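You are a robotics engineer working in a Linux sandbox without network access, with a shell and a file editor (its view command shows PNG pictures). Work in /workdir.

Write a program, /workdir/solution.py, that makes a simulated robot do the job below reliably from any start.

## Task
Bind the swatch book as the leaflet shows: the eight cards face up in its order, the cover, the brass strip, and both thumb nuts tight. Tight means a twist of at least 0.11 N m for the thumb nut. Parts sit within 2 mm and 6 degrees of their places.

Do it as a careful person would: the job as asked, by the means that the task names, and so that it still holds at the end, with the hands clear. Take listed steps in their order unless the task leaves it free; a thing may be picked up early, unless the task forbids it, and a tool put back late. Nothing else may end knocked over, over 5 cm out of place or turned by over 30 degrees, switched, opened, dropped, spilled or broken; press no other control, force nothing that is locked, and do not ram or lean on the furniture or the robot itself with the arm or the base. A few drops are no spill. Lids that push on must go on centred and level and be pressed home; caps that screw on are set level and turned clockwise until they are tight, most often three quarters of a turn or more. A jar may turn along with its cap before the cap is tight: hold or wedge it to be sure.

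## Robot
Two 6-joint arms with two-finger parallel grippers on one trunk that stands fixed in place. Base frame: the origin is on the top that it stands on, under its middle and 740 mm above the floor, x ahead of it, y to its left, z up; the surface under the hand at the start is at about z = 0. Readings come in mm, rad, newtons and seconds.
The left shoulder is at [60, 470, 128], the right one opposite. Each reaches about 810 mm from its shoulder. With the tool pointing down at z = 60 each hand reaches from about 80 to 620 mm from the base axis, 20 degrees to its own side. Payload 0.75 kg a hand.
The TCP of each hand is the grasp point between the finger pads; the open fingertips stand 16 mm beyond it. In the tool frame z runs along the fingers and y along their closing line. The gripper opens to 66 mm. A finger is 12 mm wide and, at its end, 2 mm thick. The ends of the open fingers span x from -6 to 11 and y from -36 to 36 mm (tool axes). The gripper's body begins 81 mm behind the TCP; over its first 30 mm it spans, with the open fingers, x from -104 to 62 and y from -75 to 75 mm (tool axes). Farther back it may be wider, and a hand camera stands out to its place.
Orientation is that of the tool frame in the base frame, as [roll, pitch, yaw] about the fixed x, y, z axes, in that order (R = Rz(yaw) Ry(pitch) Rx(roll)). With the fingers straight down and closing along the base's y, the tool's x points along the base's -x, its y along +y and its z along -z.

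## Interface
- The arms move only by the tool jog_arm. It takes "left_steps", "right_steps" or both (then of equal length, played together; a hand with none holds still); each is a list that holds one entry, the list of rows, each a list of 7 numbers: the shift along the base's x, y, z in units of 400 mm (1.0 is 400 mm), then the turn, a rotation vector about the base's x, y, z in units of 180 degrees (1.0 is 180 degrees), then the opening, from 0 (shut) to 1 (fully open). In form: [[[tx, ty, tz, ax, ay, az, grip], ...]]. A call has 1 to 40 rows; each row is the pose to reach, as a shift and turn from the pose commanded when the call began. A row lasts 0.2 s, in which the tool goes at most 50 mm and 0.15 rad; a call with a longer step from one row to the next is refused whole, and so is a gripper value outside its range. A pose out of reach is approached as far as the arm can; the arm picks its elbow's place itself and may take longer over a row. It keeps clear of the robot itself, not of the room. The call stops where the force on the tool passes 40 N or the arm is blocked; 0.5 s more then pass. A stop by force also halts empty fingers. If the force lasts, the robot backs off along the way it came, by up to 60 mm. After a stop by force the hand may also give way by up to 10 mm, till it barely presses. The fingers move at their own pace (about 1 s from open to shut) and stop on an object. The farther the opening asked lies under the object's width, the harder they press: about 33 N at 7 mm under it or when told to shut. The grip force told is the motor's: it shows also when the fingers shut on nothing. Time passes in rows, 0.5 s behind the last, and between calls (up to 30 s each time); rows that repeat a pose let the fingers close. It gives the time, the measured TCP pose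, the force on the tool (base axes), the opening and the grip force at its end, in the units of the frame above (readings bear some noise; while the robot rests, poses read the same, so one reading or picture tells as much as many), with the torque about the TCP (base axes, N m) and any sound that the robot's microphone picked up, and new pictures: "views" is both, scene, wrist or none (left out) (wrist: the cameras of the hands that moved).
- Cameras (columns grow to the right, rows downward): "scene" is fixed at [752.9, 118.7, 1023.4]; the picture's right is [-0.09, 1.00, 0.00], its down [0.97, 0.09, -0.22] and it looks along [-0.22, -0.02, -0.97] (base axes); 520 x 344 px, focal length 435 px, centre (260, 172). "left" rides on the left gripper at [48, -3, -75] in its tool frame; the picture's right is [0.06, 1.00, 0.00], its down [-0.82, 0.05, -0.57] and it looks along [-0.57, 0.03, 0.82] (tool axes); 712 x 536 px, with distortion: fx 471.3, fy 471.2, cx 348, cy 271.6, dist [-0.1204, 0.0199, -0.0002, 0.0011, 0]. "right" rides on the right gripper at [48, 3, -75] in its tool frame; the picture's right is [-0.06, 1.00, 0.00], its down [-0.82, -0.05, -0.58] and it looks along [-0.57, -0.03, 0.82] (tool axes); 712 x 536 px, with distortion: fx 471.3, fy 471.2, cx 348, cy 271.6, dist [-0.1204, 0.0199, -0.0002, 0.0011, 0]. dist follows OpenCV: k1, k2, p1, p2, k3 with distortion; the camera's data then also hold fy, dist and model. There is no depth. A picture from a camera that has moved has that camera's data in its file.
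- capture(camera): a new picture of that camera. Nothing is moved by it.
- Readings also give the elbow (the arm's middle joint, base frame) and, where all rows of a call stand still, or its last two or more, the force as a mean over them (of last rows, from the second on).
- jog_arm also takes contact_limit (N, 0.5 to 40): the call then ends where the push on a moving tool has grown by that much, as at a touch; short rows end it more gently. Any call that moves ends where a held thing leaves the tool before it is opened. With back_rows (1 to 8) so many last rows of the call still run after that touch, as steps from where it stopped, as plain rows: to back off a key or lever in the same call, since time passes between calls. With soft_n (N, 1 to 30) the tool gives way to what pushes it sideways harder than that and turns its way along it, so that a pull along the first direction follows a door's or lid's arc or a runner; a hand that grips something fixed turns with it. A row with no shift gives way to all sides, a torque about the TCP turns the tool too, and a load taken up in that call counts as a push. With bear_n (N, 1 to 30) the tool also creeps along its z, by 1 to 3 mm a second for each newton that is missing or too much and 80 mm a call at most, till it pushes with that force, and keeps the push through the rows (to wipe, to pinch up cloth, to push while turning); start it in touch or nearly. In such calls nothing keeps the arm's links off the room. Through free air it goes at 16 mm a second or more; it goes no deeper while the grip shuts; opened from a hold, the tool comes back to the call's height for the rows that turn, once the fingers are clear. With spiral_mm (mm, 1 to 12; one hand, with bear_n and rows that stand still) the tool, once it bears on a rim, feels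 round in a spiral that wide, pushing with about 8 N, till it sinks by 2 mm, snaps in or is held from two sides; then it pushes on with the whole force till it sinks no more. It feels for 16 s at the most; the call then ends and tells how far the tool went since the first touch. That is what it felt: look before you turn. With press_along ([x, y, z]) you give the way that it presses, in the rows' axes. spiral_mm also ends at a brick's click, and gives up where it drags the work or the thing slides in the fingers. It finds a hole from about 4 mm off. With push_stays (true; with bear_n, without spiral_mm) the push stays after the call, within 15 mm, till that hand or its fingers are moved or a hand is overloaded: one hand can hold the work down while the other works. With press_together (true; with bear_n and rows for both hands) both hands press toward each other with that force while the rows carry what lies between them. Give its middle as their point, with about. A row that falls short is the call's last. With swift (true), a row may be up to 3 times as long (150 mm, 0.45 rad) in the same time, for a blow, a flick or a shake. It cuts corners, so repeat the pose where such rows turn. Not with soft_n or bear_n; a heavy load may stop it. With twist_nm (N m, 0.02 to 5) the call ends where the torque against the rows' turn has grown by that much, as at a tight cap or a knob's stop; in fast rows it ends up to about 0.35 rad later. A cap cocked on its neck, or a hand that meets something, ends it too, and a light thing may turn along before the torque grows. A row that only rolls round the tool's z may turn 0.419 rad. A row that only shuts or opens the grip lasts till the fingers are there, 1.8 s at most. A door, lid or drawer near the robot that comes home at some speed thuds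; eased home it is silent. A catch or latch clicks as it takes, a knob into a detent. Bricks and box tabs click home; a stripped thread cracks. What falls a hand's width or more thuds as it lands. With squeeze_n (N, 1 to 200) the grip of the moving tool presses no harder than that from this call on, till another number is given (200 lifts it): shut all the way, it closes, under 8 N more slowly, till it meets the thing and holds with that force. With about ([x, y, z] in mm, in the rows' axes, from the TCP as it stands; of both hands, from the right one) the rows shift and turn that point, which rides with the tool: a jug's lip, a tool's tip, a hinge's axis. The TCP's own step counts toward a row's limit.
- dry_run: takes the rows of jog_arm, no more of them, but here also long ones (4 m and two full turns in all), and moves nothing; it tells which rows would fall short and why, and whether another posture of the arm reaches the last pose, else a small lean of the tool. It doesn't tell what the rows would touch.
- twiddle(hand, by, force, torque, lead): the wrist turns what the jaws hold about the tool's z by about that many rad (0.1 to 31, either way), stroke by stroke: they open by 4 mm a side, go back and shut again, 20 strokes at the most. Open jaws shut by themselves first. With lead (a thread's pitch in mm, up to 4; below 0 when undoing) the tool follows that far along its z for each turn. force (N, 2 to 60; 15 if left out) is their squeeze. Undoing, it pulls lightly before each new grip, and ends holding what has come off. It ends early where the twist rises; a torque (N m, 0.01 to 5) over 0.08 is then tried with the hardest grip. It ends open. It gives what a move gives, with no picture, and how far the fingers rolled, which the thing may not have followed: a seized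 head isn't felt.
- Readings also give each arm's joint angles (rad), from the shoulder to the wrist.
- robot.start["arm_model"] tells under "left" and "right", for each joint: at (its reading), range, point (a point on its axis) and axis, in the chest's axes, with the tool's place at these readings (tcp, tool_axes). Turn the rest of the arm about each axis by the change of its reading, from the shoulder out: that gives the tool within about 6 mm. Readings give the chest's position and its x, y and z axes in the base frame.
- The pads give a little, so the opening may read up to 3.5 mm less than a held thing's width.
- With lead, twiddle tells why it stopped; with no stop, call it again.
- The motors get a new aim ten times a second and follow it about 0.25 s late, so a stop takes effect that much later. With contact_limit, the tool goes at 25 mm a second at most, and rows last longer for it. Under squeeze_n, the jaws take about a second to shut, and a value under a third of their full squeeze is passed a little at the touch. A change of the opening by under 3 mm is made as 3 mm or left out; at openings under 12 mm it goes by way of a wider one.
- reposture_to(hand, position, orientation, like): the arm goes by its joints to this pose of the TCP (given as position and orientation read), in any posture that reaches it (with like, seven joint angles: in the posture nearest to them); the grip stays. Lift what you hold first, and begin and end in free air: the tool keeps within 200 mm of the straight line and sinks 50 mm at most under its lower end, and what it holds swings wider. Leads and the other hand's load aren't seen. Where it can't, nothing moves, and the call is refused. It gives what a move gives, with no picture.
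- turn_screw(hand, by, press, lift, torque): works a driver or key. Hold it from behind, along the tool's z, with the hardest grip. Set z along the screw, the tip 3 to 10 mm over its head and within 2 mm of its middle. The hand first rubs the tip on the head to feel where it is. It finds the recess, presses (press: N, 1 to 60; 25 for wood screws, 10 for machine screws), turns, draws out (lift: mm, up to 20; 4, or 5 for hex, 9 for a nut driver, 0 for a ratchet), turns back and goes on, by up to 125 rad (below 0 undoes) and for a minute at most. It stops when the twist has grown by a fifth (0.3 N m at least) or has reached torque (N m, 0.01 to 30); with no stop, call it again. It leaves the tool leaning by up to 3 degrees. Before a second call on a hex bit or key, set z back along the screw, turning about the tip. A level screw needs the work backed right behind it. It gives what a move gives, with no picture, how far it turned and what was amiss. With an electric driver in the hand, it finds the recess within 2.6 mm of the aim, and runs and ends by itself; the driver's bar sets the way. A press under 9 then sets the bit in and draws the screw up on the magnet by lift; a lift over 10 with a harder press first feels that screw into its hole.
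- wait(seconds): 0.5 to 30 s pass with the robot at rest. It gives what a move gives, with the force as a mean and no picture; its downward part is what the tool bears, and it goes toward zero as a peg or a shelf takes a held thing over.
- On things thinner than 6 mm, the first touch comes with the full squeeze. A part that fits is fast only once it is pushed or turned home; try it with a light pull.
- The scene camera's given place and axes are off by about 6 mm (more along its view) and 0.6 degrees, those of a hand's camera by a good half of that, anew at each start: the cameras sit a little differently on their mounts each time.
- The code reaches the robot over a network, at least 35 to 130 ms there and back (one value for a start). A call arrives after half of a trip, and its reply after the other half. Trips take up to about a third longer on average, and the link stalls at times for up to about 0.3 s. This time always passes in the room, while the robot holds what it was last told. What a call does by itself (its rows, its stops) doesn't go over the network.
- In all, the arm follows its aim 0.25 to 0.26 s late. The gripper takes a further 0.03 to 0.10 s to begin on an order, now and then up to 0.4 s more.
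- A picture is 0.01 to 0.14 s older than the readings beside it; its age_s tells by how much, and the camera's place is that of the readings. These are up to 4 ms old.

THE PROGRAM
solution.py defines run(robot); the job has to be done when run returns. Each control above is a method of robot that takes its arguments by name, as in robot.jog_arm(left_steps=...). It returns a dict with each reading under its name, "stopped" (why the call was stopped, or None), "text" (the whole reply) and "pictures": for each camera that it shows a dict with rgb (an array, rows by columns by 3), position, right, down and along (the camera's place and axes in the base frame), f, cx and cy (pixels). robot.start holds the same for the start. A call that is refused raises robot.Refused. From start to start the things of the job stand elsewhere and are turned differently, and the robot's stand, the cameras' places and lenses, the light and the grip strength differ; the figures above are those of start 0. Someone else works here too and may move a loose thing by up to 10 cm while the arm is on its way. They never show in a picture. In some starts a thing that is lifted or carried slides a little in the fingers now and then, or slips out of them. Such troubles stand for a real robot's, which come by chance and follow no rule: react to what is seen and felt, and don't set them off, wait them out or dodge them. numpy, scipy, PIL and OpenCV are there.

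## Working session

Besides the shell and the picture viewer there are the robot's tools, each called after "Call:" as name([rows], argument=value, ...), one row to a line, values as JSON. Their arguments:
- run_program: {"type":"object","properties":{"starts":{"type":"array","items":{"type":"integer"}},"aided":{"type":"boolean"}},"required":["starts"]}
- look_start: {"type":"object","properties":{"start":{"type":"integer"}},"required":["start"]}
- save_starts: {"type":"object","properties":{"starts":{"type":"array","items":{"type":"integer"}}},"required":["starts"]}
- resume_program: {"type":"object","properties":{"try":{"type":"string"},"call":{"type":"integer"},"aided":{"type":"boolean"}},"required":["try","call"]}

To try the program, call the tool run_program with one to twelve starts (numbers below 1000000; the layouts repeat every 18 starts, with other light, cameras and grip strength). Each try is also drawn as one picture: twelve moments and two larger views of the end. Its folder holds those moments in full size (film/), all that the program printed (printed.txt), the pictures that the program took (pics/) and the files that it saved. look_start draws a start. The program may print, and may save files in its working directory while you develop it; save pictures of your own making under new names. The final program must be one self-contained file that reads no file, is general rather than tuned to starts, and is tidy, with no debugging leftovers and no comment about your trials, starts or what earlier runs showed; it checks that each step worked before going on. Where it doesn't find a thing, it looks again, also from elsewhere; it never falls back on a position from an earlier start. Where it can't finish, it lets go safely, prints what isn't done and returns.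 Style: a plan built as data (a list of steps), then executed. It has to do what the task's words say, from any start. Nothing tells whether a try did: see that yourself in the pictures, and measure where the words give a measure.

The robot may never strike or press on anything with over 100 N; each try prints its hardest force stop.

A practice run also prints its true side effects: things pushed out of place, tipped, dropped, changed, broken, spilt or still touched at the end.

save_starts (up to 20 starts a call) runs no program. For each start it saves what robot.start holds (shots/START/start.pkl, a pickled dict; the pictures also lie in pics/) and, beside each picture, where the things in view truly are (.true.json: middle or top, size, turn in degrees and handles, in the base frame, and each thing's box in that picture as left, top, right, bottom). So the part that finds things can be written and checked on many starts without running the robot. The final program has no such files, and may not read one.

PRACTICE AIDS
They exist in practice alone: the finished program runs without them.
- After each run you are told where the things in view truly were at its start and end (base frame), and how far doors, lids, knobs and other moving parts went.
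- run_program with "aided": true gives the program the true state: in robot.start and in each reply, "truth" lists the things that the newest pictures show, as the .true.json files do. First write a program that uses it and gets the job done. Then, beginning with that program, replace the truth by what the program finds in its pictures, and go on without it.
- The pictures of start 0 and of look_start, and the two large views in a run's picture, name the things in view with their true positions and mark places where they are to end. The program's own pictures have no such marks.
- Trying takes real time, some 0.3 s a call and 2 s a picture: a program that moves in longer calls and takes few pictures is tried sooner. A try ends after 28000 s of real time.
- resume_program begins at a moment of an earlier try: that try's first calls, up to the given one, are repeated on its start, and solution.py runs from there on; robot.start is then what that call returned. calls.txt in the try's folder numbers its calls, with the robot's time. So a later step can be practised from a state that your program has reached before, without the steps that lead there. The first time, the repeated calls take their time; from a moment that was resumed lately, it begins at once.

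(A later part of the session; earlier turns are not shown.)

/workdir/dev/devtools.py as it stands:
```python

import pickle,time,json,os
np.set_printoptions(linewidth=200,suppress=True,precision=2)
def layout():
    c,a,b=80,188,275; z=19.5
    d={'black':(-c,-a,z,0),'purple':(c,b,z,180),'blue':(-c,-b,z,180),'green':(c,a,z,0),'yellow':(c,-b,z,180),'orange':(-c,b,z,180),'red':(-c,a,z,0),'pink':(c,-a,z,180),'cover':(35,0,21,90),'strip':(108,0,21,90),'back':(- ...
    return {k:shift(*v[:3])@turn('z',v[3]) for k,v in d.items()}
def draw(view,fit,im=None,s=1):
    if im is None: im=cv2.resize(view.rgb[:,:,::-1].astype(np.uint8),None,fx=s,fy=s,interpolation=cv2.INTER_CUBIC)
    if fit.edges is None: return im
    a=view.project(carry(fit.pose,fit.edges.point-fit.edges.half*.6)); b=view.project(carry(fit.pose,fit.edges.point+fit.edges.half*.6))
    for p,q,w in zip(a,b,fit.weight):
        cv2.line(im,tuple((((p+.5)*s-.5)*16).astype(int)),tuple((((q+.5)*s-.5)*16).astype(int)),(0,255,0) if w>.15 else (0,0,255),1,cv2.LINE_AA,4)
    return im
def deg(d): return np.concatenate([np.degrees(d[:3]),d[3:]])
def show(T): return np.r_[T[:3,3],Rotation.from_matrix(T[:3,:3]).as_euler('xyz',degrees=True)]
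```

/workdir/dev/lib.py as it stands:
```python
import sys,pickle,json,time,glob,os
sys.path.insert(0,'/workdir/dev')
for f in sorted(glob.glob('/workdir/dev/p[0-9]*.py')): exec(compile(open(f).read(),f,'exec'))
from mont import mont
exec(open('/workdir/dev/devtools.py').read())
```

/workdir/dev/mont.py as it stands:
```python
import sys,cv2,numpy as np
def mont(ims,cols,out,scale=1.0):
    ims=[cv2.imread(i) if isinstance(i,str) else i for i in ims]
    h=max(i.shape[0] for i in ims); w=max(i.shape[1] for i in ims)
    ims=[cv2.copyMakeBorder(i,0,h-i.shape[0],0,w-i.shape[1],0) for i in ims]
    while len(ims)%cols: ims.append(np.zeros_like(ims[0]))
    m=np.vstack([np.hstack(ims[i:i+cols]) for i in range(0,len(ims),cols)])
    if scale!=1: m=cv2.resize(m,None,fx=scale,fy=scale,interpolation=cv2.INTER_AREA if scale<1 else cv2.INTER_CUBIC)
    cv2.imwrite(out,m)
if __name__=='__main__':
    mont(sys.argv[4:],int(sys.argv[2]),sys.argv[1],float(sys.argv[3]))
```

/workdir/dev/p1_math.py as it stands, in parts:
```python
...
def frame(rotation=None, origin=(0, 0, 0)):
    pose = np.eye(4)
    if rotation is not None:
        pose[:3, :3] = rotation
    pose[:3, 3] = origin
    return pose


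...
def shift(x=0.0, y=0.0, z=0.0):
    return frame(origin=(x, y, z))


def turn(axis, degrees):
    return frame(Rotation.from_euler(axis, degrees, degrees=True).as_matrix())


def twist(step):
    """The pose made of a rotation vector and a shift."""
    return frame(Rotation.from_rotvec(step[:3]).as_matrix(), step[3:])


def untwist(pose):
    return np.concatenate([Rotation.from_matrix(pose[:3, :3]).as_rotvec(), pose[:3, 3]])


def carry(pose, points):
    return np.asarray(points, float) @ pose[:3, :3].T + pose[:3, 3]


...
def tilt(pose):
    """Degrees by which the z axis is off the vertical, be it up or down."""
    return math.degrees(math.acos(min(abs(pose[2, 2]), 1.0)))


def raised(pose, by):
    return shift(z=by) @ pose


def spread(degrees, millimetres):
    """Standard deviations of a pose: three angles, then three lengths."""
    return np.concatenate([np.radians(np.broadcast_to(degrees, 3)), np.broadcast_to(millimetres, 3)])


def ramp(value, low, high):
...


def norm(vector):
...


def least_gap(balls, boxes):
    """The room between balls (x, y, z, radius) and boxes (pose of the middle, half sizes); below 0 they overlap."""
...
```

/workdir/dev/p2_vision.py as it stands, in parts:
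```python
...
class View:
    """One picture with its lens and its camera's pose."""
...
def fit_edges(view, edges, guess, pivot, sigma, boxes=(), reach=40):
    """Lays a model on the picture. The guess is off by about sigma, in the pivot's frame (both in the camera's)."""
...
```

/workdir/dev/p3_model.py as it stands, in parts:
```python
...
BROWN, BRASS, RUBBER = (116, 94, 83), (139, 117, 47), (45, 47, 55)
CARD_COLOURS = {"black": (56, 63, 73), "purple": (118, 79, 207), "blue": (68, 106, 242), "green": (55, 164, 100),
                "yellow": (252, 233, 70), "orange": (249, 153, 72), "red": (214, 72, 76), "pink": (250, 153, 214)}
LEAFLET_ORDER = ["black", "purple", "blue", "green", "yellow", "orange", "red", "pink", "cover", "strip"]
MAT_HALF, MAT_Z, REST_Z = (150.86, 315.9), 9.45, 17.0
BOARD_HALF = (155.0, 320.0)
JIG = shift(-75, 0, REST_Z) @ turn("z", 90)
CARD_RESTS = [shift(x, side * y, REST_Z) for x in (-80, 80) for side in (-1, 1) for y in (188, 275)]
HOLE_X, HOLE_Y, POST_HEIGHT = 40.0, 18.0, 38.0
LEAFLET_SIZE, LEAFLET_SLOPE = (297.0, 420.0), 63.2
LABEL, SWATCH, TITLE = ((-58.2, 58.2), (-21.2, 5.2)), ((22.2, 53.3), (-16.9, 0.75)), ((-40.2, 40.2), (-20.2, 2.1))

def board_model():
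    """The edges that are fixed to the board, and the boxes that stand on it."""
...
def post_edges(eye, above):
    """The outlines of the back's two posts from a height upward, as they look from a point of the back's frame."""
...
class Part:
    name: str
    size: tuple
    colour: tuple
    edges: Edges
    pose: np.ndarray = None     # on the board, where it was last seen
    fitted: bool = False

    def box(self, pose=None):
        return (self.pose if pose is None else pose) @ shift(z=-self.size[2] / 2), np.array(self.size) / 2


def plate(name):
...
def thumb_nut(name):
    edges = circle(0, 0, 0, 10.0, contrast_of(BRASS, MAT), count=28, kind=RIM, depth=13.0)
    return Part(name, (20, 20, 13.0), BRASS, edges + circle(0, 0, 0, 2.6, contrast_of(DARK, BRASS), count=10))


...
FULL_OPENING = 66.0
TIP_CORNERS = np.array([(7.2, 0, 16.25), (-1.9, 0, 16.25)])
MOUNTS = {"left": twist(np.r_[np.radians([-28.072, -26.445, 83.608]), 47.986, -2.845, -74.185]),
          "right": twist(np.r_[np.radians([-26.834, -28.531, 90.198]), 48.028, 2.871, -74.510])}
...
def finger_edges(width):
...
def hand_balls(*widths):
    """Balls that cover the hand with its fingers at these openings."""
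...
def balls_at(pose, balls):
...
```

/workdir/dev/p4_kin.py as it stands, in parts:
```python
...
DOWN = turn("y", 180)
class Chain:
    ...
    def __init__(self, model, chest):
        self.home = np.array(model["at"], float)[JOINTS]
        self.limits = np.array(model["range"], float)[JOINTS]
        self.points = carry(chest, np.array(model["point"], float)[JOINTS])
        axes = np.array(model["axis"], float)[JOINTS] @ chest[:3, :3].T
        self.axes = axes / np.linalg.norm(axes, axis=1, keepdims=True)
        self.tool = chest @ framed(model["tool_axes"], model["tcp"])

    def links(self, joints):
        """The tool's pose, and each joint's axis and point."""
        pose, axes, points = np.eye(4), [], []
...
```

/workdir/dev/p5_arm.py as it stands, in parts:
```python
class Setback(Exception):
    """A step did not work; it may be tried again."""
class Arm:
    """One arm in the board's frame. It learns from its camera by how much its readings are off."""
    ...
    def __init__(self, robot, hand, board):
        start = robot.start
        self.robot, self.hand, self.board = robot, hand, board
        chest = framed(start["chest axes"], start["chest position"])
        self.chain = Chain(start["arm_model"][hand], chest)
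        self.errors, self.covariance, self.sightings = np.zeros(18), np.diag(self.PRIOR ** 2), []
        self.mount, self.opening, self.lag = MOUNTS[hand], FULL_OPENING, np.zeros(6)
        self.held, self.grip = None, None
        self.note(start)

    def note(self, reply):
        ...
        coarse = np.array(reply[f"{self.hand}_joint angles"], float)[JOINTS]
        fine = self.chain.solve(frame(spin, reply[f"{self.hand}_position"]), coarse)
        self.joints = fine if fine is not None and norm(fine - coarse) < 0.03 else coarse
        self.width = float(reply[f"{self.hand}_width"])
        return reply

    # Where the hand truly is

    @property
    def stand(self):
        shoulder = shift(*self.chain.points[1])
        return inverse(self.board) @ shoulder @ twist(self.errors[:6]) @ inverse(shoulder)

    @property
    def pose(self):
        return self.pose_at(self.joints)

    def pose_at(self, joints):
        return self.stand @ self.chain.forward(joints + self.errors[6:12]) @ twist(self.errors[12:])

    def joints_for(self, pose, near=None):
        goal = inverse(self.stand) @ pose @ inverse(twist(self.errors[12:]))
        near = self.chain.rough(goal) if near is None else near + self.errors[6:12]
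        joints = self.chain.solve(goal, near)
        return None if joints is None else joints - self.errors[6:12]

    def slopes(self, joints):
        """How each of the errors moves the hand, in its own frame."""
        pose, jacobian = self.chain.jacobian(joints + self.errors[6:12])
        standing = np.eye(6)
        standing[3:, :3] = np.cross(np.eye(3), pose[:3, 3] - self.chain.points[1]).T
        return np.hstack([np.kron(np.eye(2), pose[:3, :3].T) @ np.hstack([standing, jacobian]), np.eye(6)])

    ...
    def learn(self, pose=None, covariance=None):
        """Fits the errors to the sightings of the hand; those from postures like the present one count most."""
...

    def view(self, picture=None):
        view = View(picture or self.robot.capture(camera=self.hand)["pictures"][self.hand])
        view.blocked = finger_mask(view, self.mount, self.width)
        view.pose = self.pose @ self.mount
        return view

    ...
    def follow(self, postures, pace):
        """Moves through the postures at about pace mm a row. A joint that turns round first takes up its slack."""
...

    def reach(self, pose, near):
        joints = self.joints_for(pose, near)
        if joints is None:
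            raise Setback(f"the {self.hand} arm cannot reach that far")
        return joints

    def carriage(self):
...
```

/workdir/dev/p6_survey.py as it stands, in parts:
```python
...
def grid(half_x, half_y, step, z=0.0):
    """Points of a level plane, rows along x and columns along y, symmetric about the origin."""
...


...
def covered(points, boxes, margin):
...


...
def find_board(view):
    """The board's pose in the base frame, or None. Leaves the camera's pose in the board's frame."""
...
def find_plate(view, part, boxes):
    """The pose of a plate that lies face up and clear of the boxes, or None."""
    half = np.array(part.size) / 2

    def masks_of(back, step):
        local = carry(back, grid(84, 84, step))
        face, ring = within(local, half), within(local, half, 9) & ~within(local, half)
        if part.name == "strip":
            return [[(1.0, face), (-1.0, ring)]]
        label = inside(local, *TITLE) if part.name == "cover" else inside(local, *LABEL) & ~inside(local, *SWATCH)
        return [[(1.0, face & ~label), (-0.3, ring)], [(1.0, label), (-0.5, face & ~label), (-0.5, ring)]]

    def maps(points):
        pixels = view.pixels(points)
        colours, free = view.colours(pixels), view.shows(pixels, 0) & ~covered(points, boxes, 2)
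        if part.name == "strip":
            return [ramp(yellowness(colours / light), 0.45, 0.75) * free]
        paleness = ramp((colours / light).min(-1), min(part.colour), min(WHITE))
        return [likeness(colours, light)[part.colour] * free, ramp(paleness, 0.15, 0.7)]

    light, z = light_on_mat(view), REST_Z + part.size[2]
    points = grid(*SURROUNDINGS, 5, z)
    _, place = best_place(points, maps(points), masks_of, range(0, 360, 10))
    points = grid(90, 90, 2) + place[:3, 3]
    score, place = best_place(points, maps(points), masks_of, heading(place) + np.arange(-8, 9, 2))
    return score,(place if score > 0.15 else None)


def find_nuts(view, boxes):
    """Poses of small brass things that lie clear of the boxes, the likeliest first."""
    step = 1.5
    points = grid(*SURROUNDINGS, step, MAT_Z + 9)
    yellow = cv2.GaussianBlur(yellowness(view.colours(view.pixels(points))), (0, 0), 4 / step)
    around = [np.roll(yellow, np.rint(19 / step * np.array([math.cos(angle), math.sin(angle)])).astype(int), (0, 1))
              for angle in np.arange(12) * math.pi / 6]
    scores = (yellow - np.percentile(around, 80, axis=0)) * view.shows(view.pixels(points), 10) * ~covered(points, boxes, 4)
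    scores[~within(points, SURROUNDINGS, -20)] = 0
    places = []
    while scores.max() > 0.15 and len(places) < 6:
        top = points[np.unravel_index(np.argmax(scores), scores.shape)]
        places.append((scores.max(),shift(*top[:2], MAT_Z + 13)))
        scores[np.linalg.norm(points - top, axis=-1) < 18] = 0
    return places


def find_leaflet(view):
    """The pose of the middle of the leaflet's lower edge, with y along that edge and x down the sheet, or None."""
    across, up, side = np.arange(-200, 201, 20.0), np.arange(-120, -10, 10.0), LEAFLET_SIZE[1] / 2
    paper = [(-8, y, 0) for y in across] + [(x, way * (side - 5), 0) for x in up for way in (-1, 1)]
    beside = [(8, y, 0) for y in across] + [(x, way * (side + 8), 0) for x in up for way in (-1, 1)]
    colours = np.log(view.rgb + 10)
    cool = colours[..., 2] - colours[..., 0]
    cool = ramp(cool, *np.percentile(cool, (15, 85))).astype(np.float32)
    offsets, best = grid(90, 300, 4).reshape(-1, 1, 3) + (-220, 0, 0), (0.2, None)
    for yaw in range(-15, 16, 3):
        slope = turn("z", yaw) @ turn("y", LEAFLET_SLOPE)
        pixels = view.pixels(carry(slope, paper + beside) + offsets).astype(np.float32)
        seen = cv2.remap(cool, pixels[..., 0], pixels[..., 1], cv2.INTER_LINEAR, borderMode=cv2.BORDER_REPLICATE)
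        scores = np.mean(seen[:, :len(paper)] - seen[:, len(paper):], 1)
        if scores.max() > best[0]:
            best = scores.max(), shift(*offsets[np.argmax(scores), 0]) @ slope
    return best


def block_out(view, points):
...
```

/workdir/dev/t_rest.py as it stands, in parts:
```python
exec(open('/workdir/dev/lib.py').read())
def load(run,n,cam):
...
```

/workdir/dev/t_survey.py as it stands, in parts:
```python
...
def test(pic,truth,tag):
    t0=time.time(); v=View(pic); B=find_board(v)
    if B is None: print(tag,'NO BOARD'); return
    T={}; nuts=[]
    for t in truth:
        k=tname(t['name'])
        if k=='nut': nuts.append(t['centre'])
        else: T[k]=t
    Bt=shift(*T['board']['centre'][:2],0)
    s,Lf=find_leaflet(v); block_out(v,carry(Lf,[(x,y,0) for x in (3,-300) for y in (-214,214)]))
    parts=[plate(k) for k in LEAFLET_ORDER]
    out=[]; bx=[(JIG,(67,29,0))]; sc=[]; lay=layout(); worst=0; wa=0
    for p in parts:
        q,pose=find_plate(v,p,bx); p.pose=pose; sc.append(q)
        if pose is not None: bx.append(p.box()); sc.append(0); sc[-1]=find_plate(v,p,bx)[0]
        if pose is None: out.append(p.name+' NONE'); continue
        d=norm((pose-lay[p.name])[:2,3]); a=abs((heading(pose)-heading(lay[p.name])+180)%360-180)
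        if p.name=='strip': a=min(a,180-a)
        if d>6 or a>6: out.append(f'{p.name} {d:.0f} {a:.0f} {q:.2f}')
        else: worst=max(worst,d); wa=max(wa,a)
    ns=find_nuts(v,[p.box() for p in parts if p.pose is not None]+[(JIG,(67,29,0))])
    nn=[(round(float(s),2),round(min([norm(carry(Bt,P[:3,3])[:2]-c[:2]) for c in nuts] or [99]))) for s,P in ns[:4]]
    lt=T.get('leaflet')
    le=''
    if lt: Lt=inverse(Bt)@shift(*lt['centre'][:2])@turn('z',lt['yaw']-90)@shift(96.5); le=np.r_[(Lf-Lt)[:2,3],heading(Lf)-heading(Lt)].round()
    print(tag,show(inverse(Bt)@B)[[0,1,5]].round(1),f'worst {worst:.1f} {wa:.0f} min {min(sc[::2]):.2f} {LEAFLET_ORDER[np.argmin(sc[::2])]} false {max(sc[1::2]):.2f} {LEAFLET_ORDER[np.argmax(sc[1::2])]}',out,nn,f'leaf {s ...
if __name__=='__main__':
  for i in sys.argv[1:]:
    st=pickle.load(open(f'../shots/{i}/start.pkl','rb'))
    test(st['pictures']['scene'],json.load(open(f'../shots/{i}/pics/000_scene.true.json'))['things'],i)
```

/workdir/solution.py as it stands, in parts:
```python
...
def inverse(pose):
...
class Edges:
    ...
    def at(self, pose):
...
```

```bash
cd /workdir/dev && python3 - <<'E'
s=open('p6_survey.py').read()
s=s.replace("    return score,(place if score > 0.15 else None)","    return place if score > 0.15 else None")
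s=s.replace("places.append((scores.max(),shift(*top[:2], MAT_Z + 13)))","places.append(shift(*top[:2], MAT_Z + NUT_SIZE[2]))")
s=s.replace("""shift(*offsets[np.argmax(scores), 0]) @ slope
    return best
""","""shift(*offsets[np.argmax(scores), 0]) @ slope
    return best[1]
""")
open('p6_survey.py','w').write(s)

s=open('p3_model.py').read()
s=s.replace("HOLE_X, HOLE_Y, POST_HEIGHT = 40.0, 18.0, 38.0\n","HOLE_X, HOLE_Y, POST_HEIGHT = 40.0, 18.0, 38.0\nNUT_SIZE = (20.0, 20.0, 13.0)\n")
s=s.replace('''    fitted: bool = False

    def box(self, pose=None):
        return (self.pose if pose is None else pose) @ shift(z=-self.size[2] / 2), np.array(self.size) / 2
''','''    seat: np.ndarray = None     # on the back, once it has been put there

    @property
    def is_nut(self):
        return self.size == NUT_SIZE

    def box(self, pose=None):
        return (self.pose if pose is None else pose) @ shift(z=-self.size[2] / 2), np.array(self.size) / 2

    def underside(self):
        """Points round the lower face."""
        x, y = np.array(self.size[:2]) / 2
        if self.is_nut:
            return np.array([(x * math.cos(angle), y * math.sin(angle), -self.size[2]) for angle in np.arange(12) * math.pi / 6])
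        return np.array([(along, across, -self.size[2]) for along in np.linspace(-x, x, 9) for across in (-y, 0, y)])
''')
s=s.replace("depth=13.0)\n    return Part(name, (20, 20, 13.0), BRASS,","depth=NUT_SIZE[2])\n    return Part(name, NUT_SIZE, BRASS,")
open('p3_model.py','w').write(s)

s=open('p5_arm.py').read()
s=s.replace('''    def view(self, picture=None):
        view = View(picture or self.robot.capture(camera=self.hand)["pictures"][self.hand])
''','''    def view(self):
        view = View(self.robot.capture(camera=self.hand)["pictures"][self.hand])
''')
s=s.replace('''        self.mount, self.opening, self.lag = MOUNTS[hand], FULL_OPENING, np.zeros(6)
        self.held, self.grip = None, None
        self.note(start)
''','''        self.opening, self.lag = FULL_OPENING, np.zeros(6)
        self.held, self.grip = None, None       # a part, and its pose in the hand
        self.note(start)
        fingers = fit_edges(View(start["pictures"][hand]), finger_edges(self.width), inverse(MOUNTS[hand]), np.eye(4),
                            spread(0.35, 4), reach=60)
        self.mount = inverse(fingers.pose)
''')
s=s.replace('''    def slopes(self, joints):''','''    @property
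    def shoulder(self):
        return carry(self.stand, self.chain.points[1])

    def stretch(self, pose):
        """The share of its full length that the arm needs for this pose."""
        return norm(carry(pose, self.chain.wrist) - self.shoulder) / self.chain.length

    def link_balls(self, joints):
        points = carry(self.stand, self.chain.links(joints + self.errors[6:12])[2])
        links = [np.linspace(points[first], points[last], count) for first, last, count in ((1, 2, 9), (2, 4, 9), (4, 5, 3))]
        return np.column_stack([np.vstack(links), np.full(21, 45.0)])

    def slopes(self, joints):''')
open('p5_arm.py','w').write(s)
s=open('p4_kin.py').read()
s=s.replace('''model["tcp"])
''','''model["tcp"])
        self.wrist = carry(inverse(self.tool), self.points[4])
        self.length = norm(self.points[2] - self.points[1]) + norm(self.points[4] - self.points[2])
''')
open('p4_kin.py','w').write(s)
E
cat > p7_bench.py <<'E'


# ---------------------------------------------------------------------------
# The bench: what is known of the work place, and moving about in it
# ---------------------------------------------------------------------------

class Bench:
    def __init__(self, robot):
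        self.robot = robot
        self.edges, self.fixtures = board_model()
        self.back, self.plates = plate("back"), {name: plate(name) for name in LEAFLET_ORDER}
        self.nuts = [thumb_nut("first thumb nut"), thumb_nut("second thumb nut")]
        self.parts = [self.back, *self.plates.values(), *self.nuts]
        self.back.pose, self.leaflet = JIG, None
        view = View(robot.start["pictures"]["scene"])
        self.board = find_board(view)
        self.arms = [Arm(robot, hand, self.board) for hand in ("left", "right")]
        self.leaflet = find_leaflet(view)

    @property
    def stack_height(self):
        return sum(part.size[2] for part in self.plates.values() if part.seat is not None)

    def holder(self, part):
        return next((arm for arm in self.arms if arm.held is part), None)

    def lying(self, but=None):
        return [part for part in self.parts if part.pose is not None and part is not but and not self.holder(part)]

    def obstacles(self, but=None):
        boxes = [(shift(z=-50), (1000, 1000, 50)), (shift(z=MAT_Z / 2), (*BOARD_HALF, MAT_Z / 2))]
        boxes += [(self.back.pose @ shift(x, HOLE_Y, POST_HEIGHT / 2), (4, 4, POST_HEIGHT / 2)) for x in (-HOLE_X, HOLE_X)]
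        if self.leaflet is not None:
            boxes.append((self.leaflet @ shift(-LEAFLET_SIZE[0] / 2, 0, -2), (*np.divide(LEAFLET_SIZE, 2), 6)))
        return boxes + self.fixtures + [part.box() for part in self.lying(but)]

    def screens(self, arm, but=None):
        """The boxes that may hide things from a hand's camera."""
        held = [arm.held.box(arm.pose @ arm.grip)] if arm.held not in (None, but) else []
        return self.fixtures + held + [part.box() for part in self.lying(but)]

    # Seeing

    def survey(self):
        """Finds all loose parts with the scene camera."""
        for arm in self.arms:
            self.park(arm)
        view = View(self.robot.capture(camera="scene")["pictures"]["scene"])
        if find_board(view) is None:
            raise Setback("the scene camera does not show the board")
        self.leaflet = find_leaflet(view)
        if self.leaflet is not None:
            block_out(view, carry(self.leaflet, [(x, y, 0) for x in (3, -300) for y in (-214, 214)]))
        boxes = [self.back.box()]
        for part in self.plates.values():
            if part.seat is None:
                part.pose = find_plate(view, part, boxes)
                boxes += [] if part.pose is None else [part.box()]
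        for nut, pose in itertools.zip_longest([nut for nut in self.nuts if nut.seat is None], find_nuts(view, boxes)):
            if nut is not None:
                nut.pose = pose

    def look(self, arm):
        """Takes a picture with a hand's camera, and learns from the board in it where that hand truly is."""
        arm.learn()
        view, tool = arm.view(), inverse(arm.mount)
        sigma = np.hypot(1.3 * arm.doubt(), spread(0.4, 1.2))
        landmarks = sum((part.edges.at(part.pose) for part in self.lying()), self.edges)
        wide = (landmarks, np.maximum(2 * sigma, spread(1.5, 5)), 80)
        for edges, doubt, reach in [wide] if max(sigma[:3]) > 0.02 else [(self.edges, sigma, 24), wide]:
            fit = fit_edges(view, edges, inverse(view.pose), tool, doubt, self.screens(arm), reach)
            if fit.share > 0.35 and fit.found > 30:
                arm.learn(inverse(fit.pose) @ tool, fit.covariance)
                view.pose = arm.pose @ arm.mount
                return view
        raise Setback(f"the {arm.hand} camera does not make out the board")

    def match(self, arm, view, part, guess, sigma, reach=40):
        """The pose near a guess at which the picture shows a part, or None."""
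        boxes = [(inverse(guess) @ pose, half) for pose, half in self.screens(arm, part)]
        seen = inverse(view.pose) @ guess
        fit = fit_edges(view, part.edges, seen, seen, sigma, boxes, reach)
        return twist(untwist(view.pose @ fit.pose)) if fit.share > 0.65 and fit.found >= 14 else None

    def locate(self, arm, part):
        """Looks where a lying part is exactly."""
        view = self.look(arm)
        for sigma, reach in ((spread((1.5, 1.5, 2.5), (4, 4, 1.5)), 50), (spread((7, 7, 8), (8, 8, 7)), 100)):
            pose = self.match(arm, view, part, part.pose, sigma, reach)
            if pose is not None:
                part.pose = pose
                return
        raise Setback(f"the {part.name} is not where it was seen")

    def check_grip(self, arm):
        """Looks how the part sits in the fingers. Gives the turn and shift that it has made in them."""
        view, before = self.look(arm), arm.grip
        for sigma, reach in ((spread((3, 5, 2), 2), 40), (spread((4, 15, 3), (8, 2, 5)), 100)):
            pose = self.match(arm, view, arm.held, arm.pose @ before, sigma, reach)
            if pose is not None:
                arm.grip = inverse(arm.pose) @ pose
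                return untwist(inverse(before) @ arm.grip)
        raise Setback(f"the {arm.held.name} is not in the fingers as it should be")

    def locate_posts(self, view):
        """The back has some play in its jig."""
        seen = inverse(view.pose) @ self.back.pose
        edges = post_edges(inverse(seen)[:3, 3], self.stack_height)
        boxes = [(inverse(self.back.pose) @ nut.box()[0], nut.box()[1]) for nut in self.nuts if nut.seat is not None]
        fit = fit_edges(view, edges, seen, seen, spread((0.01, 0.01, 0.4), (0.6, 0.6, 0.01)), boxes, 12)
        if fit.share > 0.5:
            self.back.pose = twist(untwist(view.pose @ fit.pose))

    # Moving

    def room(self, arm, joints, balls, obstacles):
        return least_gap(np.vstack([balls_at(arm.pose_at(joints), balls), arm.link_balls(joints)]), obstacles)

    def travel(self, arm, goal):
        """Takes a hand to a pose, by a way that is high enough to clear everything."""
        for other in self.arms:
            if other is not arm:
                self.park(other)
        self.swing(arm, arm.reach(goal))

    def swing(self, arm, end):
        balls, obstacles = hand_balls(arm.width), self.obstacles()
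        if arm.held:
            balls = np.vstack([balls, np.pad(carry(arm.grip, arm.held.underside()), ((0, 0), (0, 1)), constant_values=3)])
        wanted = min(14.0, *(self.room(arm, joints, balls, obstacles) - 1 for joints in (arm.joints, end)))
        best = (-np.inf, None)
        for first, last in sorted(itertools.product((0, 30, 60, 110), repeat=2), key=sum):
            way = [arm.joints, arm.above(arm.joints, first), arm.above(end, last), end]
            room = min(self.room(arm, joints, balls, obstacles) for start, stop in zip(way, way[1:])
                       for joints in np.linspace(start, stop, 2 + int(norm(stop - start) / 0.06)))
            best = max(best, (room, way), key=lambda entry: entry[0])
            if room > wanted:
                break
        arm.follow(best[1][1:], 34.0)

    def park(self, arm):
        """Puts a hand straight ahead of its shoulder, out of the other's way and out of the scene camera's sight of the board."""
        pose = shift(*arm.shoulder + (330, 0, 50)) @ DOWN
        if norm((arm.pose - pose)[:3, 3]) > 50:
            self.swing(arm, arm.reach(pose))

    def get_bearings(self, arm):
        """Lets a hand's camera see the board from high up, and then from lower down."""
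        side = np.sign(arm.shoulder[1])
        for x, y, z in ((-70, 200, 200), (-30, 150, 130)):
            self.travel(arm, shift(x, side * y, z) @ turn("z", -side * 30) @ DOWN)
            self.look(arm)
E
cat > p8_route.py <<'E'


# ---------------------------------------------------------------------------
# Choosing the hand, the grip and, where one grip cannot do it, a place to rest a part on the way
# ---------------------------------------------------------------------------

@dataclass
class Leg:
    """One carry of a part."""
    cost: float
    arm: Arm
    grasp: np.ndarray       # the hand's pose in the part's frame
    to: np.ndarray          # the part's pose at the end
    last: bool = True


def opening_for(part):
    return min(FULL_OPENING, part.size[1] + 14)


def plate_grasps(part):
    """Grips across a plate, with their costs. The fingertips reach below it, or stand on what it lies on."""
    heavy = 1.0 if part.name in CARD_COLOURS else 2.0
    for flip, lean, offset, (dip, cost) in itertools.product((0, 180), range(-35, 36, 5), (0, -12, 12, -24, 24, -42, 42),
                                                             ((4.0, 0.0), (0.0, 3.0))):
        hand = turn("z", flip) @ DOWN @ turn("y", lean)
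        tips = carry(hand, TIP_CORNERS)
        depth = part.size[2] + dip * (1 + abs(lean) / 100) + tips[:, 2].min()
        yield cost * (1 + abs(lean) / 10) + heavy * (offset / 30) ** 2, shift(offset - tips[:, 0].mean(), 0, -depth) @ hand


def nut_grasps(leans):
    """Grips across a nut, with their costs. Without a lean the hand's axis is the nut's."""
    for yaw, lean in itertools.product(range(0, 360, 15), leans):
        hand = turn("z", yaw) @ DOWN @ turn("y", lean)
        yield (lean / 60) ** 2, shift(z=-NUT_SIZE[2] / 2) @ hand @ shift(-2 * abs(lean) / 45, 0, -13.0)


def strain(arm, pose, rise):
    """What speaks against a pose of the hand: a lean, a slanting view, an arm near its full stretch."""
    stretch = arm.stretch(raised(pose, rise))
    if stretch > 0.982 or pose[2, 2] > -0.6:
        return math.inf
    slant = max(0.0, tilt(pose @ arm.mount) - 36)
    return (tilt(pose) / 25) ** 2 + (slant / 20) ** 2 + 3 * float(ramp(stretch, 0.94, 0.982)) ** 2


def crowding(bench, arm, pose, balls, obstacles):
    joints = arm.joints_for(pose)
    if joints is None or abs(joints[5]) > 2.9:
        return math.inf
    room = bench.room(arm, joints, balls, obstacles)
    return math.inf if room < -9 else (min(room, 0.0) / 1.5) ** 2


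def best_leg(bench, part, start, ends, grasps, end_rise, limit=40.0):
    """The cheapest way to take a part from a pose to any of the ends with one grip, or None."""
    obstacles, balls = bench.obstacles(part), hand_balls(part.size[1], opening_for(part))
    options = []
    for arm, (cost, grasp) in itertools.product(bench.arms, grasps):
        cost += strain(arm, start @ grasp, 45)
        if cost < limit:
            options += [Leg(cost + extra + strain(arm, end @ grasp, end_rise), arm, grasp, end) for extra, end in ends]
    best, at_start = None, {}
    for leg in sorted(options, key=lambda leg: leg.cost):
        if leg.cost >= limit:
            break
        key = leg.arm.hand, id(leg.grasp)
        if key not in at_start:
            at_start[key] = crowding(bench, leg.arm, start @ leg.grasp, balls, obstacles)
        leg.cost += at_start[key]
        if leg.cost < limit:
            leg.cost += crowding(bench, leg.arm, raised(leg.to @ leg.grasp, 6 * (end_rise > 45)), balls, obstacles)
        if leg.cost < limit:
            best, limit = leg, leg.cost
    return best
E
python3 - <<'E'
s=open('/workdir/dev/p5_arm.py').read()
s=s.replace('''    def reach(self, pose, near):
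        joints = self.joints_for(pose, near)
        if joints is None:
            raise Setback(f"the {self.hand} arm cannot reach that far")
        return joints
''','''    def reach(self, pose, near=None):
        joints = self.joints_for(pose, near)
        if joints is None:
            raise Setback(f"the {self.hand} arm cannot reach that far")
        return joints

    def above(self, joints, rise):
        """A posture with the hand that much higher, drawn in so that the arm stretches no farther."""
        pose = self.pose_at(joints)
        out = carry(pose, self.chain.wrist) - self.shoulder
        inward = out[:2] * max(0.0, rise * (out[2] + rise / 2)) / max(out[:2] @ out[:2], 400.0 ** 2)
        higher = self.joints_for(shift(*-inward, rise) @ pose, joints)
        return joints if higher is None else higher
''')
open('/workdir/dev/p5_arm.py','w').write(s)
E
```

```text
(no output)
```

```bash
cd /workdir/dev && python3 - <<'E'
s=open('p8_route.py').read()
s=s.replace("@ shift(-2 * abs(lean) / 45, 0, -13.0)","@ shift(-abs(lean) / 20, 0, -13.0 - abs(lean) / 30)")
s+='''

def free_rests(bench, part):
    others = [other.box() for other in bench.lying(part)]
    return [[(0.0, rest @ shift(z=part.size[2]) @ turn("z", yaw))] for rest in CARD_RESTS for yaw in (0, 180)
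            if not covered(carry(rest, grid(66, 33, 11)), others, 4).any()]


def free_spots(bench, nut):
    """Places on the mat near the jig for a nut, each with the ways to set it down. A tilted nut falls onto its face."""
    points = grid(100, 140, 10, MAT_Z).reshape(-1, 3)
    points = points[~covered(points, bench.fixtures + [other.box() for other in bench.lying(nut)], 28)]
    spots = []
    for point in sorted(points, key=lambda point: norm(point[:2] - JIG[:2, 3])):
        if len(spots) < 3 and all(norm(point - spot) > 70 for spot in spots):
            spots.append(point)
    slope = Rotation.align_vectors([nut.pose[:3, 2]], [(0, 0, 1)])[0].as_rotvec()
    turns = [turn("z", yaw) @ twist(np.r_[(share - 1) * slope, 0, 0, 0]) @ frame(nut.pose[:3, :3])
             for yaw in range(0, 360, 30) for share in ((0, 0.5, 1) if tilt(nut.pose) > 10 else (0,))]
    return [[((tilt(way) / 25) ** 2, raised(shift(*spot) @ way, -carry(way, nut.underside())[:, 2].min())) for way in turns]
            for spot in spots]


def next_leg(bench, part, seat):
    """The next carry that brings a part to its seat on the back."""
    turns = range(0, 360, 15) if part.is_nut else (0, 180) if part.name == "strip" else (0,)
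    seats = [(0.0, bench.back.pose @ seat @ turn("z", yaw)) for yaw in turns]
    grasps = list(nut_grasps(range(-80, 81, 10)) if part.is_nut else plate_grasps(part))
    final = list(nut_grasps([0])) if part.is_nut else grasps
    rise = POST_HEIGHT + part.size[2] + 24 - seat[2, 3]
    best = best_leg(bench, part, part.pose, seats, final, rise)
    for ends in (free_spots if part.is_nut else free_rests)(bench, part):
        limit = (best.cost if best else 60.0) - RELAY_COST
        onward = best_leg(bench, part, ends[0][1], seats, final, rise, limit)
        first = onward and best_leg(bench, part, part.pose, ends, grasps, 35, limit - onward.cost)
        if first:
            best = Leg(first.cost + onward.cost + RELAY_COST, first.arm, first.grasp, first.to, last=False)
    if best is None:
        raise Setback(f"no hand can get at the {part.name}")
    return best
'''
s=s.replace("def opening_for(part):","RELAY_COST = 4.0\n\n\ndef opening_for(part):")
s=s.replace("raised(leg.to @ leg.grasp, 6 * (end_rise > 45))","raised(leg.to @ leg.grasp, 4)")
open('p8_route.py','w').write(s)
E
cat > t_plan.py <<'E'
exec(open('/workdir/dev/lib.py').read())
class R: pass
def setup(i):
    r=R(); r.start=pickle.load(open(f'../shots/{i}/start.pkl','rb')); b=Bench(r)
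    T=json.load(open(f'../shots/{i}/pics/000_scene.true.json'))['things']
    bt=[t for t in T if 'board' in t['name']][0]; B=shift(*bt['centre'][:2]); b.board=B
    for a in b.arms: a.board=B
    for k,P in layout().items():
        if k in b.plates: b.plates[k].pose=P
    for n,t in zip(b.nuts,[t for t in T if 'nut' in t['name']]):
        c=carry(inverse(B),t['centre']); R_=np.eye(4)
        if t['tilt']>5: R_=turn('y',t['tilt']) if c[0]>150 else turn('x',t['tilt'])
        n.pose=shift(*c)@R_@shift(z=6.5)
    return b
def desc(l,p):
    P=p.pose@l.grasp; Q=l.to@l.grasp; g=l.grasp
    return f"{l.arm.hand[0]} c{l.cost:.1f} lean{math.degrees(math.asin(-g[2,0])):.0f} tilt{tilt(P):.0f} off{carry(g,[2.6,0,12])[0]:.0f} s{l.arm.stretch(P):.2f}/{l.arm.stretch(Q):.2f}"+('' if l.last else f' via{l.to[:2,3].round()}')
if __name__=='__main__':
  for i in sys.argv[1:]:
    b=setup(i); t0=time.time(); out=[]
    for k,p in list(b.plates.items())+[('nut',n) for n in b.nuts]:
        if k=='nut': seat=shift((-40,40)[b.nuts.index(p)],18,28+13)
        else: seat=shift(0,18 if k=='strip' else 0,b.stack_height+p.size[2])
        o=k+': '
        try:
          for _ in range(3):
            l=next_leg(b,p,seat); o+=desc(l,p)+' | '
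            p.pose=l.to if (l.last or k!='nut') else shift(*l.to[:2,3],22.5)
            if l.last: break
        except Setback as e: o+=str(e)
        p.seat=seat; out.append(o)
    print(i,f'{time.time()-t0:.1f}s'); print('   '+'\n   '.join(out if os.environ.get('V') else [o for o in out if o[:3] in ('nut','str') or 'no hand' in o]))
E
V=1 python3 t_plan.py 0 2
```

```text
0 6.6s
   black: r c7.5 lean20 tilt20 off-25 s0.75/0.96 | 
   purple: l c0.1 lean0 tilt0 off-0 s0.83/0.83 | 
   blue: r c2.9 lean-25 tilt25 off-26 s0.88/0.93 | 
   green: l c0.1 lean0 tilt0 off-0 s0.86/0.84 | 
   yellow: r c7.0 lean-5 tilt5 off0 s0.91/0.71 via[ -80. -275.] | r c2.9 lean-25 tilt25 off-26 s0.88/0.93 | 
   orange: l c0.1 lean0 tilt0 off-0 s0.58/0.84 | 
   red: l c0.1 lean0 tilt0 off0 s0.63/0.83 | 
   pink: r c9.3 lean15 tilt15 off25 s0.93/0.65 via[ -80. -275.] | r c2.9 lean-25 tilt25 off-26 s0.88/0.93 | 
   cover: l c0.4 lean-5 tilt5 off0 s0.93/0.81 | 
   strip: l c4.6 lean-25 tilt25 off14 s0.95/0.69 | 
   nut: l c5.4 lean-20 tilt20 off-0 s0.87/0.93 via[ 0. 60.] | l c0.0 lean0 tilt0 off-3 s0.85/0.87 | 
   nut: l c0.0 lean0 tilt0 off-3 s0.66/0.78 | 
2 6.3s
   black: r c2.4 lean-15 tilt15 off-1 s0.71/0.94 | 
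   purple: l c0.1 lean0 tilt0 off0 s0.84/0.89 | 
   blue: r c1.2 lean-15 tilt15 off-13 s0.78/0.93 | 
   green: l c0.1 lean0 tilt0 off0 s0.90/0.89 | 
   yellow: r c5.2 lean0 tilt0 off0 s0.90/0.91 via[  80. -275.] | r c1.2 lean-15 tilt15 off-13 s0.80/0.93 | 
   orange: l c0.1 lean0 tilt0 off0 s0.60/0.89 | 
   red: l c0.1 lean0 tilt0 off0 s0.68/0.89 | 
   pink: r c5.5 lean-10 tilt10 off1 s0.92/0.63 via[ -80. -275.] | r c1.2 lean-15 tilt15 off-13 s0.78/0.93 | 
   cover: l c1.3 lean-15 tilt15 off13 s0.93/0.81 | 
   strip: l c7.9 lean-35 tilt35 off14 s0.96/0.70 | 
   nut: l c0.4 lean0 tilt0 off-3 s0.75/0.94 | 
   nut: l c0.0 lean0 tilt0 off-3 s0.73/0.84 | 
```

```bash
cd /workdir/dev && sed -i 's/asin(-g\[2,0\])/asin(g[2,0])/' t_plan.py && (python3 t_plan.py 1 3 4 5 6 7 8 9 > /tmp/a.txt & python3 t_plan.py 10 11 12 13 14 15 16 17 > /tmp/b.txt; wait; cat /tmp/a.txt /tmp/b.txt)
```

```text
1 7.0s
   strip: l c4.6 lean25 tilt25 off14 s0.95/0.69 | 
   nut: no hand can get at the first thumb nut
   nut: l c18.7 lean-40 tilt40 off-1 s0.96/0.90 via[ 0. 60.] | l c0.0 lean-0 tilt0 off-3 s0.85/0.78 | 
3 6.8s
   strip: l c7.9 lean35 tilt35 off14 s0.96/0.70 | 
   nut: r c4.0 lean-0 tilt0 off3 s0.95/0.97 | 
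   nut: l c0.0 lean-0 tilt0 off-3 s0.86/0.84 | 
4 6.7s
   strip: l c4.6 lean25 tilt25 off14 s0.95/0.69 | 
   nut: l c0.0 lean-0 tilt0 off-3 s0.68/0.87 | 
   nut: l c10.0 lean40 tilt40 off-1 s0.93/0.95 via[ 0. 60.] | l c0.0 lean-0 tilt0 off-3 s0.85/0.78 | 
5 7.1s
   strip: l c7.9 lean35 tilt35 off14 s0.96/0.70 | 
   nut: l c0.4 lean-0 tilt0 off-3 s0.72/0.94 | 
   nut: l c17.5 lean-40 tilt40 off-1 s0.94/0.68 via[ 0. 60.] | l c0.0 lean-0 tilt0 off-3 s0.90/0.84 | 
6 8.1s
   strip: l c4.6 lean25 tilt25 off14 s0.95/0.69 | 
   nut: no hand can get at the first thumb nut
   nut: l c0.0 lean-0 tilt0 off-3 s0.69/0.78 | 
7 6.6s
   strip: l c4.6 lean25 tilt25 off14 s0.95/0.69 | 
   nut: l c0.0 lean-0 tilt0 off-3 s0.66/0.87 | 
   nut: l c7.1 lean30 tilt30 off-0 s0.92/0.68 via[ 0. 60.] | l c0.0 lean-0 tilt0 off-3 s0.85/0.78 | 
8 6.7s
   strip: l c4.6 lean25 tilt25 off14 s0.95/0.69 | 
   nut: l c8.3 lean20 tilt20 off0 s0.97/0.81 via[-80. 110.] | l c0.0 lean-0 tilt0 off-3 s0.70/0.87 | 
   nut: l c2.1 lean-0 tilt0 off1 s0.96/0.78 | 
9 21.3s
   strip: l c5.8 lean35 tilt35 off14 s0.93/0.65 | 
   nut: no hand can get at the first thumb nut
   nut: no hand can get at the second thumb nut
10 10.6s
   strip: l c4.6 lean25 tilt25 off14 s0.95/0.69 | 
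   nut: l c23.9 lean-40 tilt40 off-1 s0.93/0.90 via[ 0. 60.] | l c6.7 lean-0 tilt0 off3 s0.85/0.87 | 
   nut: l c0.0 lean-0 tilt0 off-3 s0.78/0.78 | 
11 8.7s
   strip: l c4.6 lean25 tilt25 off14 s0.95/0.69 | 
   nut: no hand can get at the first thumb nut
   nut: l c8.1 lean10 tilt10 off-0 s0.76/0.91 via[ 0. 60.] | l c0.0 lean-0 tilt0 off-3 s0.85/0.78 | 
12 8.0s
   strip: l c4.6 lean25 tilt25 off14 s0.95/0.69 | 
   nut: no hand can get at the first thumb nut
   nut: l c0.0 lean-0 tilt0 off-3 s0.63/0.78 | 
13 8.3s
   strip: l c4.6 lean25 tilt25 off14 s0.95/0.69 | 
   nut: l c16.4 lean-0 tilt0 off-3 s0.65/0.87 | 
   nut: l c0.0 lean-0 tilt0 off-3 s0.68/0.78 | 
14 20.4s
   strip: l c4.6 lean25 tilt25 off14 s0.95/0.69 | 
   nut: no hand can get at the first thumb nut
   nut: no hand can get at the second thumb nut
15 9.9s
   strip: l c4.6 lean25 tilt25 off14 s0.95/0.69 | 
   nut: l c18.0 lean20 tilt20 off1 s0.93/0.93 via[ 0. 60.] | l c12.6 lean-0 tilt0 off3 s0.85/0.87 | 
   nut: l c0.4 lean-0 tilt0 off-0 s0.94/0.78 | 
16 6.3s
   strip: l c7.9 lean35 tilt35 off14 s0.96/0.70 | 
   nut: r c2.9 lean-0 tilt0 off-3 s0.82/0.97 | 
   nut: l c0.0 lean-0 tilt0 off-3 s0.82/0.84 | 
17 6.6s
   strip: l c4.6 lean25 tilt25 off14 s0.95/0.69 | 
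   nut: l c5.4 lean20 tilt20 off-0 s0.88/0.93 via[ 0. 60.] | l c0.0 lean-0 tilt0 off-3 s0.85/0.87 | 
   nut: l c4.6 lean10 tilt10 off2 s0.94/0.89 via[ 0. 60.] | l c0.0 lean-0 tilt0 off-3 s0.85/0.78 | 
```

```bash
cd /workdir; ls runs/011_start0/film runs/003_start0/film; python3 -c "
import cv2,glob
for f in sorted(glob.glob('runs/011_start0/film/*'))[:3]: print(f,cv2.imread(f).shape if f.endswith('png') or f.endswith('jpg') else '')"
```

```text
runs/003_start0/film:
00_0s.png
01_6s.png
02_6s.png
03_12s.png
04_17s.png
05_17s.png
06_22s.png
07_22s.png
08_29s.png
09_32s.png
10_32s.png
11_32s.png

runs/011_start0/film:
00_0s.png
01_13s.png
02_18s.png
03_29s.png
04_35s.png
05_46s.png
06_52s.png
07_64s.png
08_71s.png
09_84s.png
10_90s.png
11_98s.png
runs/011_start0/film/00_0s.png (400, 640, 3)
runs/011_start0/film/01_13s.png (400, 640, 3)
runs/011_start0/film/02_18s.png (400, 640, 3)
```

View /workdir/runs/011_start0/film.png

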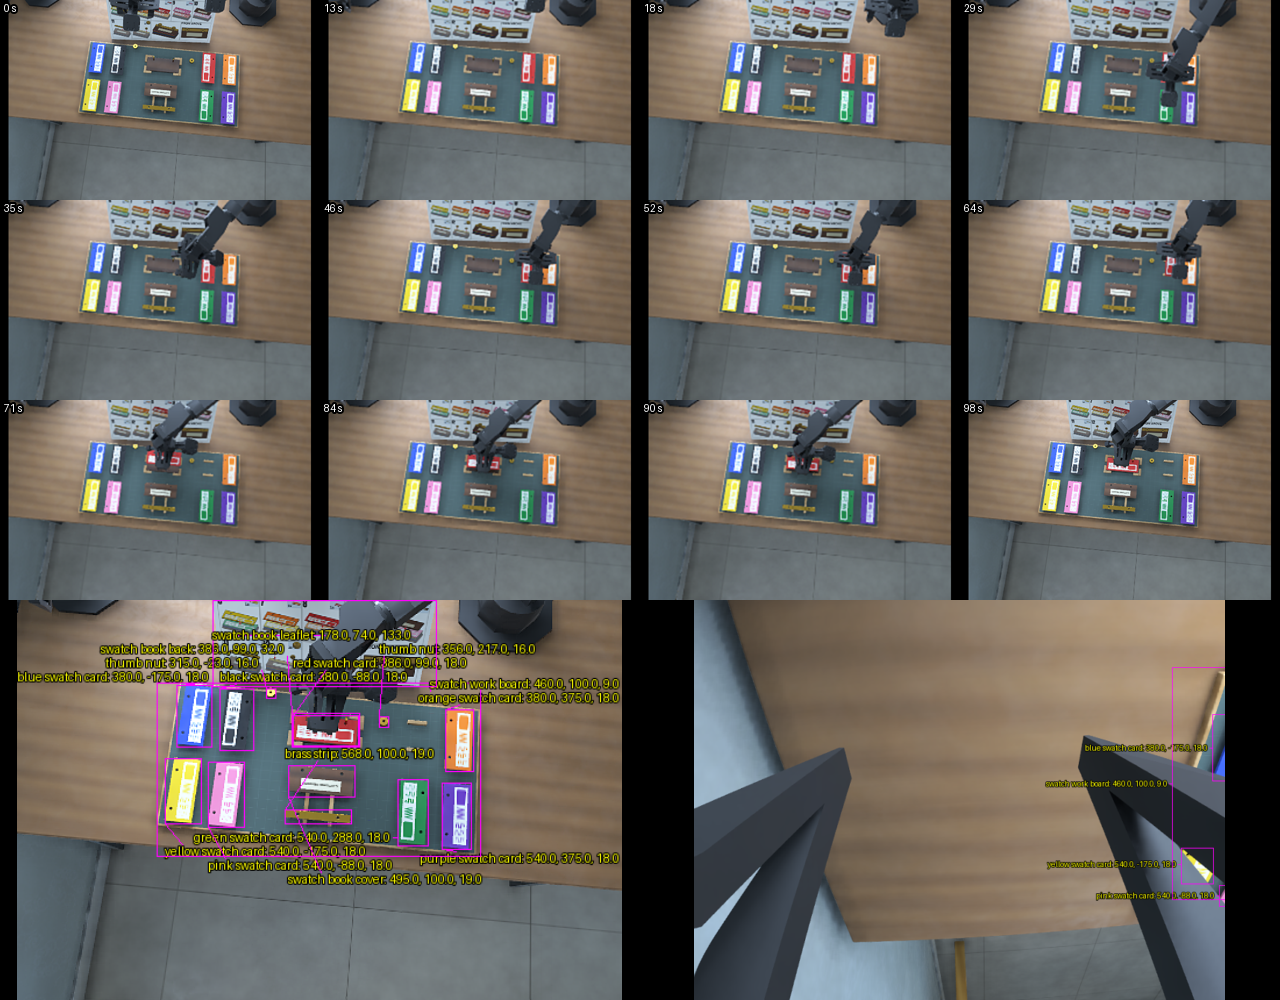

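```bash
cd /workdir/dev && cat > x5.py <<'E'

def run(robot):
    b=Bench(robot); L,R=b.arms
    b.survey()
    print([(p.name,show(p.pose)) for p in b.parts])
    b.get_bearings(L); b.get_bearings(R)
    def P(x,y,z,yaw,lean): return shift(x,y,z)@turn('z',yaw)@DOWN@turn('y',lean)
    out=[]
    b.swing(R,R.reach(P(-40,-230,130,90,-55)))
    for k,T in enumerate([P(-40,60,90,0,0),P(-40,60,90,-90,0),P(-40,60,90,90,0),P(-40,60,90,45,0)]):
        b.swing(L,L.reach(T)); b.look(L)
        try: b.look(R)
        except Setback as e: print(e)
        v=R.view(); out.append((v,L.pose,carry(L.stand,L.chain.links(L.joints+L.errors[6:12])[2]),L.link_balls(L.joints)))
    b.swing(R,R.reach(P(-80,-200,260,115,-62)))
    v=R.view(); out.append((v,L.pose,carry(L.stand,L.chain.links(L.joints+L.errors[6:12])[2]),L.link_balls(L.joints)))
    b.swing(R,R.reach(P(40,-150,240,135,-62)))
    v=R.view(); out.append((v,L.pose,carry(L.stand,L.chain.links(L.joints+L.errors[6:12])[2]),L.link_balls(L.joints)))
    pickle.dump([(vars(o[0]),)+o[1:] for o in out]+[b.leaflet],open('views.pkl','wb'))
E
cat p[1-8]*.py devtools.py x5.py > ../solution.py
```

```text
(no output)
```

Call:
run_program(starts=[9], aided=true)

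```text
start 9: the program crashed; ended at 104 s after 47 calls; force stops 0; side effects: none; picture: runs/012_start9/film.png
truly, at the start (base frame, mm): black swatch card middle [380.0, -88.0, 18.0], turned 0.0 degrees; purple swatch card middle [540.0, 375.0, 18.0], turned 180.0 degrees; blue swatch card middle [380.0, -175.0, 18.0], turned 180.0 degrees; green swatch card middle [540.0, 288.0, 18.0], turned 0.0 degrees; yellow swatch card middle [540.0, -175.0, 18.0], turned 180.0 degrees; orange swatch card middle [380.0, 375.0, 18.0], turned 180.0 degrees; red swatch card middle [380.0, 288.0, 18.0], turned 0.0 degrees; pink swatch card middle [540.0, -88.0, 18.0], turned 180.0 degrees; swatch book cover middle [495.0, 100.0, 19.0], turned 90.0 degrees; brass strip middle [568.0, 100.0, 19.0], turned 90.0 degrees; thumb nut middle [614.0, 172.0, 16.0], turned -96.0 degrees; thumb nut middle [366.0, 215.0, 16.0], turned 123.0 degrees; swatch book back middle [385.0, 100.0, 32.0], turned 90.0 degrees; swatch book leaflet middle [181.0, 157.0, 133.0], turned 93.0 degrees; swatch work board middle [460.0, 100.0, 9.0], turned 90.0 degrees
truly, at the end (base frame, mm): black swatch card middle [380.0, -88.0, 18.0], turned 0.0 degrees; purple swatch card middle [540.0, 375.0, 18.0], turned 180.0 degrees; blue swatch card middle [380.0, -175.0, 18.0], turned 180.0 degrees; green swatch card middle [540.0, 288.0, 18.0], turned 0.0 degrees; yellow swatch card middle [540.0, -175.0, 18.0], turned 180.0 degrees; orange swatch card middle [380.0, 375.0, 18.0], turned 180.0 degrees; red swatch card middle [380.0, 288.0, 18.0], turned 0.0 degrees; pink swatch card middle [540.0, -88.0, 18.0], turned 180.0 degrees; swatch book cover middle [495.0, 100.0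, 19.0], turned 90.0 degrees; brass strip middle [568.0, 100.0, 19.0], turned 90.0 degrees; thumb nut middle [614.0, 172.0, 16.0], turned -96.0 degrees; thumb nut middle [366.0, 215.0, 16.0], turned 123.0 degrees; swatch book back middle [385.0, 100.0, 32.0], turned 90.0 degrees; swatch work board middle [460.0, 100.0, 9.0], turned 90.0 degrees; swatch book leaflet middle [181.0, 157.0, 133.0], turned 93.0 degrees
[('back', array([-75.,   0.,  17.,   0.,   0.,  90.])), ('black', array([ -80. , -188. ,   19.5,    0. ,    0. ,    0. ])), ('purple', array([ 80. , 277. ,  19.5,   0. ,   0. , 180. ])), ('blue', array([ -80. , -275. ,   19.5,    0. ,    0. ,  180. ])), ('green', array([ 80. , 188. ,  19.5,   0. ,   0. ,   0. ])), ('yellow', array([  82. , -275. ,   19.5,    0. ,    0. ,  180. ])), ('orange', array([-80. , 275. ,  19.5,   0. ,   0. , 180. ])), ('red', array([-80. , 190. ,  19.5,   0. ,   0. ,   0. ])), ('pink', array([  80. , -188. ,   19.5,    0. ,    0. ,  180. ])), ('cover', array([35.,  0., 21.,  0.,  0., 90.])), ('strip', array([108.,   0.,  21.,   0.,   0.,  90.])), ('first thumb nut', array([-94.5 , 115.5 ,  22.45,   0.  ,   0.  ,   0.  ])), ('second thumb nut', array([156.  ,  73.5 ,  22.45,   0.  ,   0.  ,   0.  ]))]
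Traceback (most recent call last):
  File "solution.py", line 1209, in run
    b.swing(R,R.reach(P(40,-150,240,135,-62)))
              ~~~~~~~^^^^^^^^^^^^^^^^^^^^^^^^
  File "solution.py", line 706, in reach
    raise Setback(f"the {self.hand} arm cannot reach that far")
<run_path>.Setback: the right arm cannot reach that far
```

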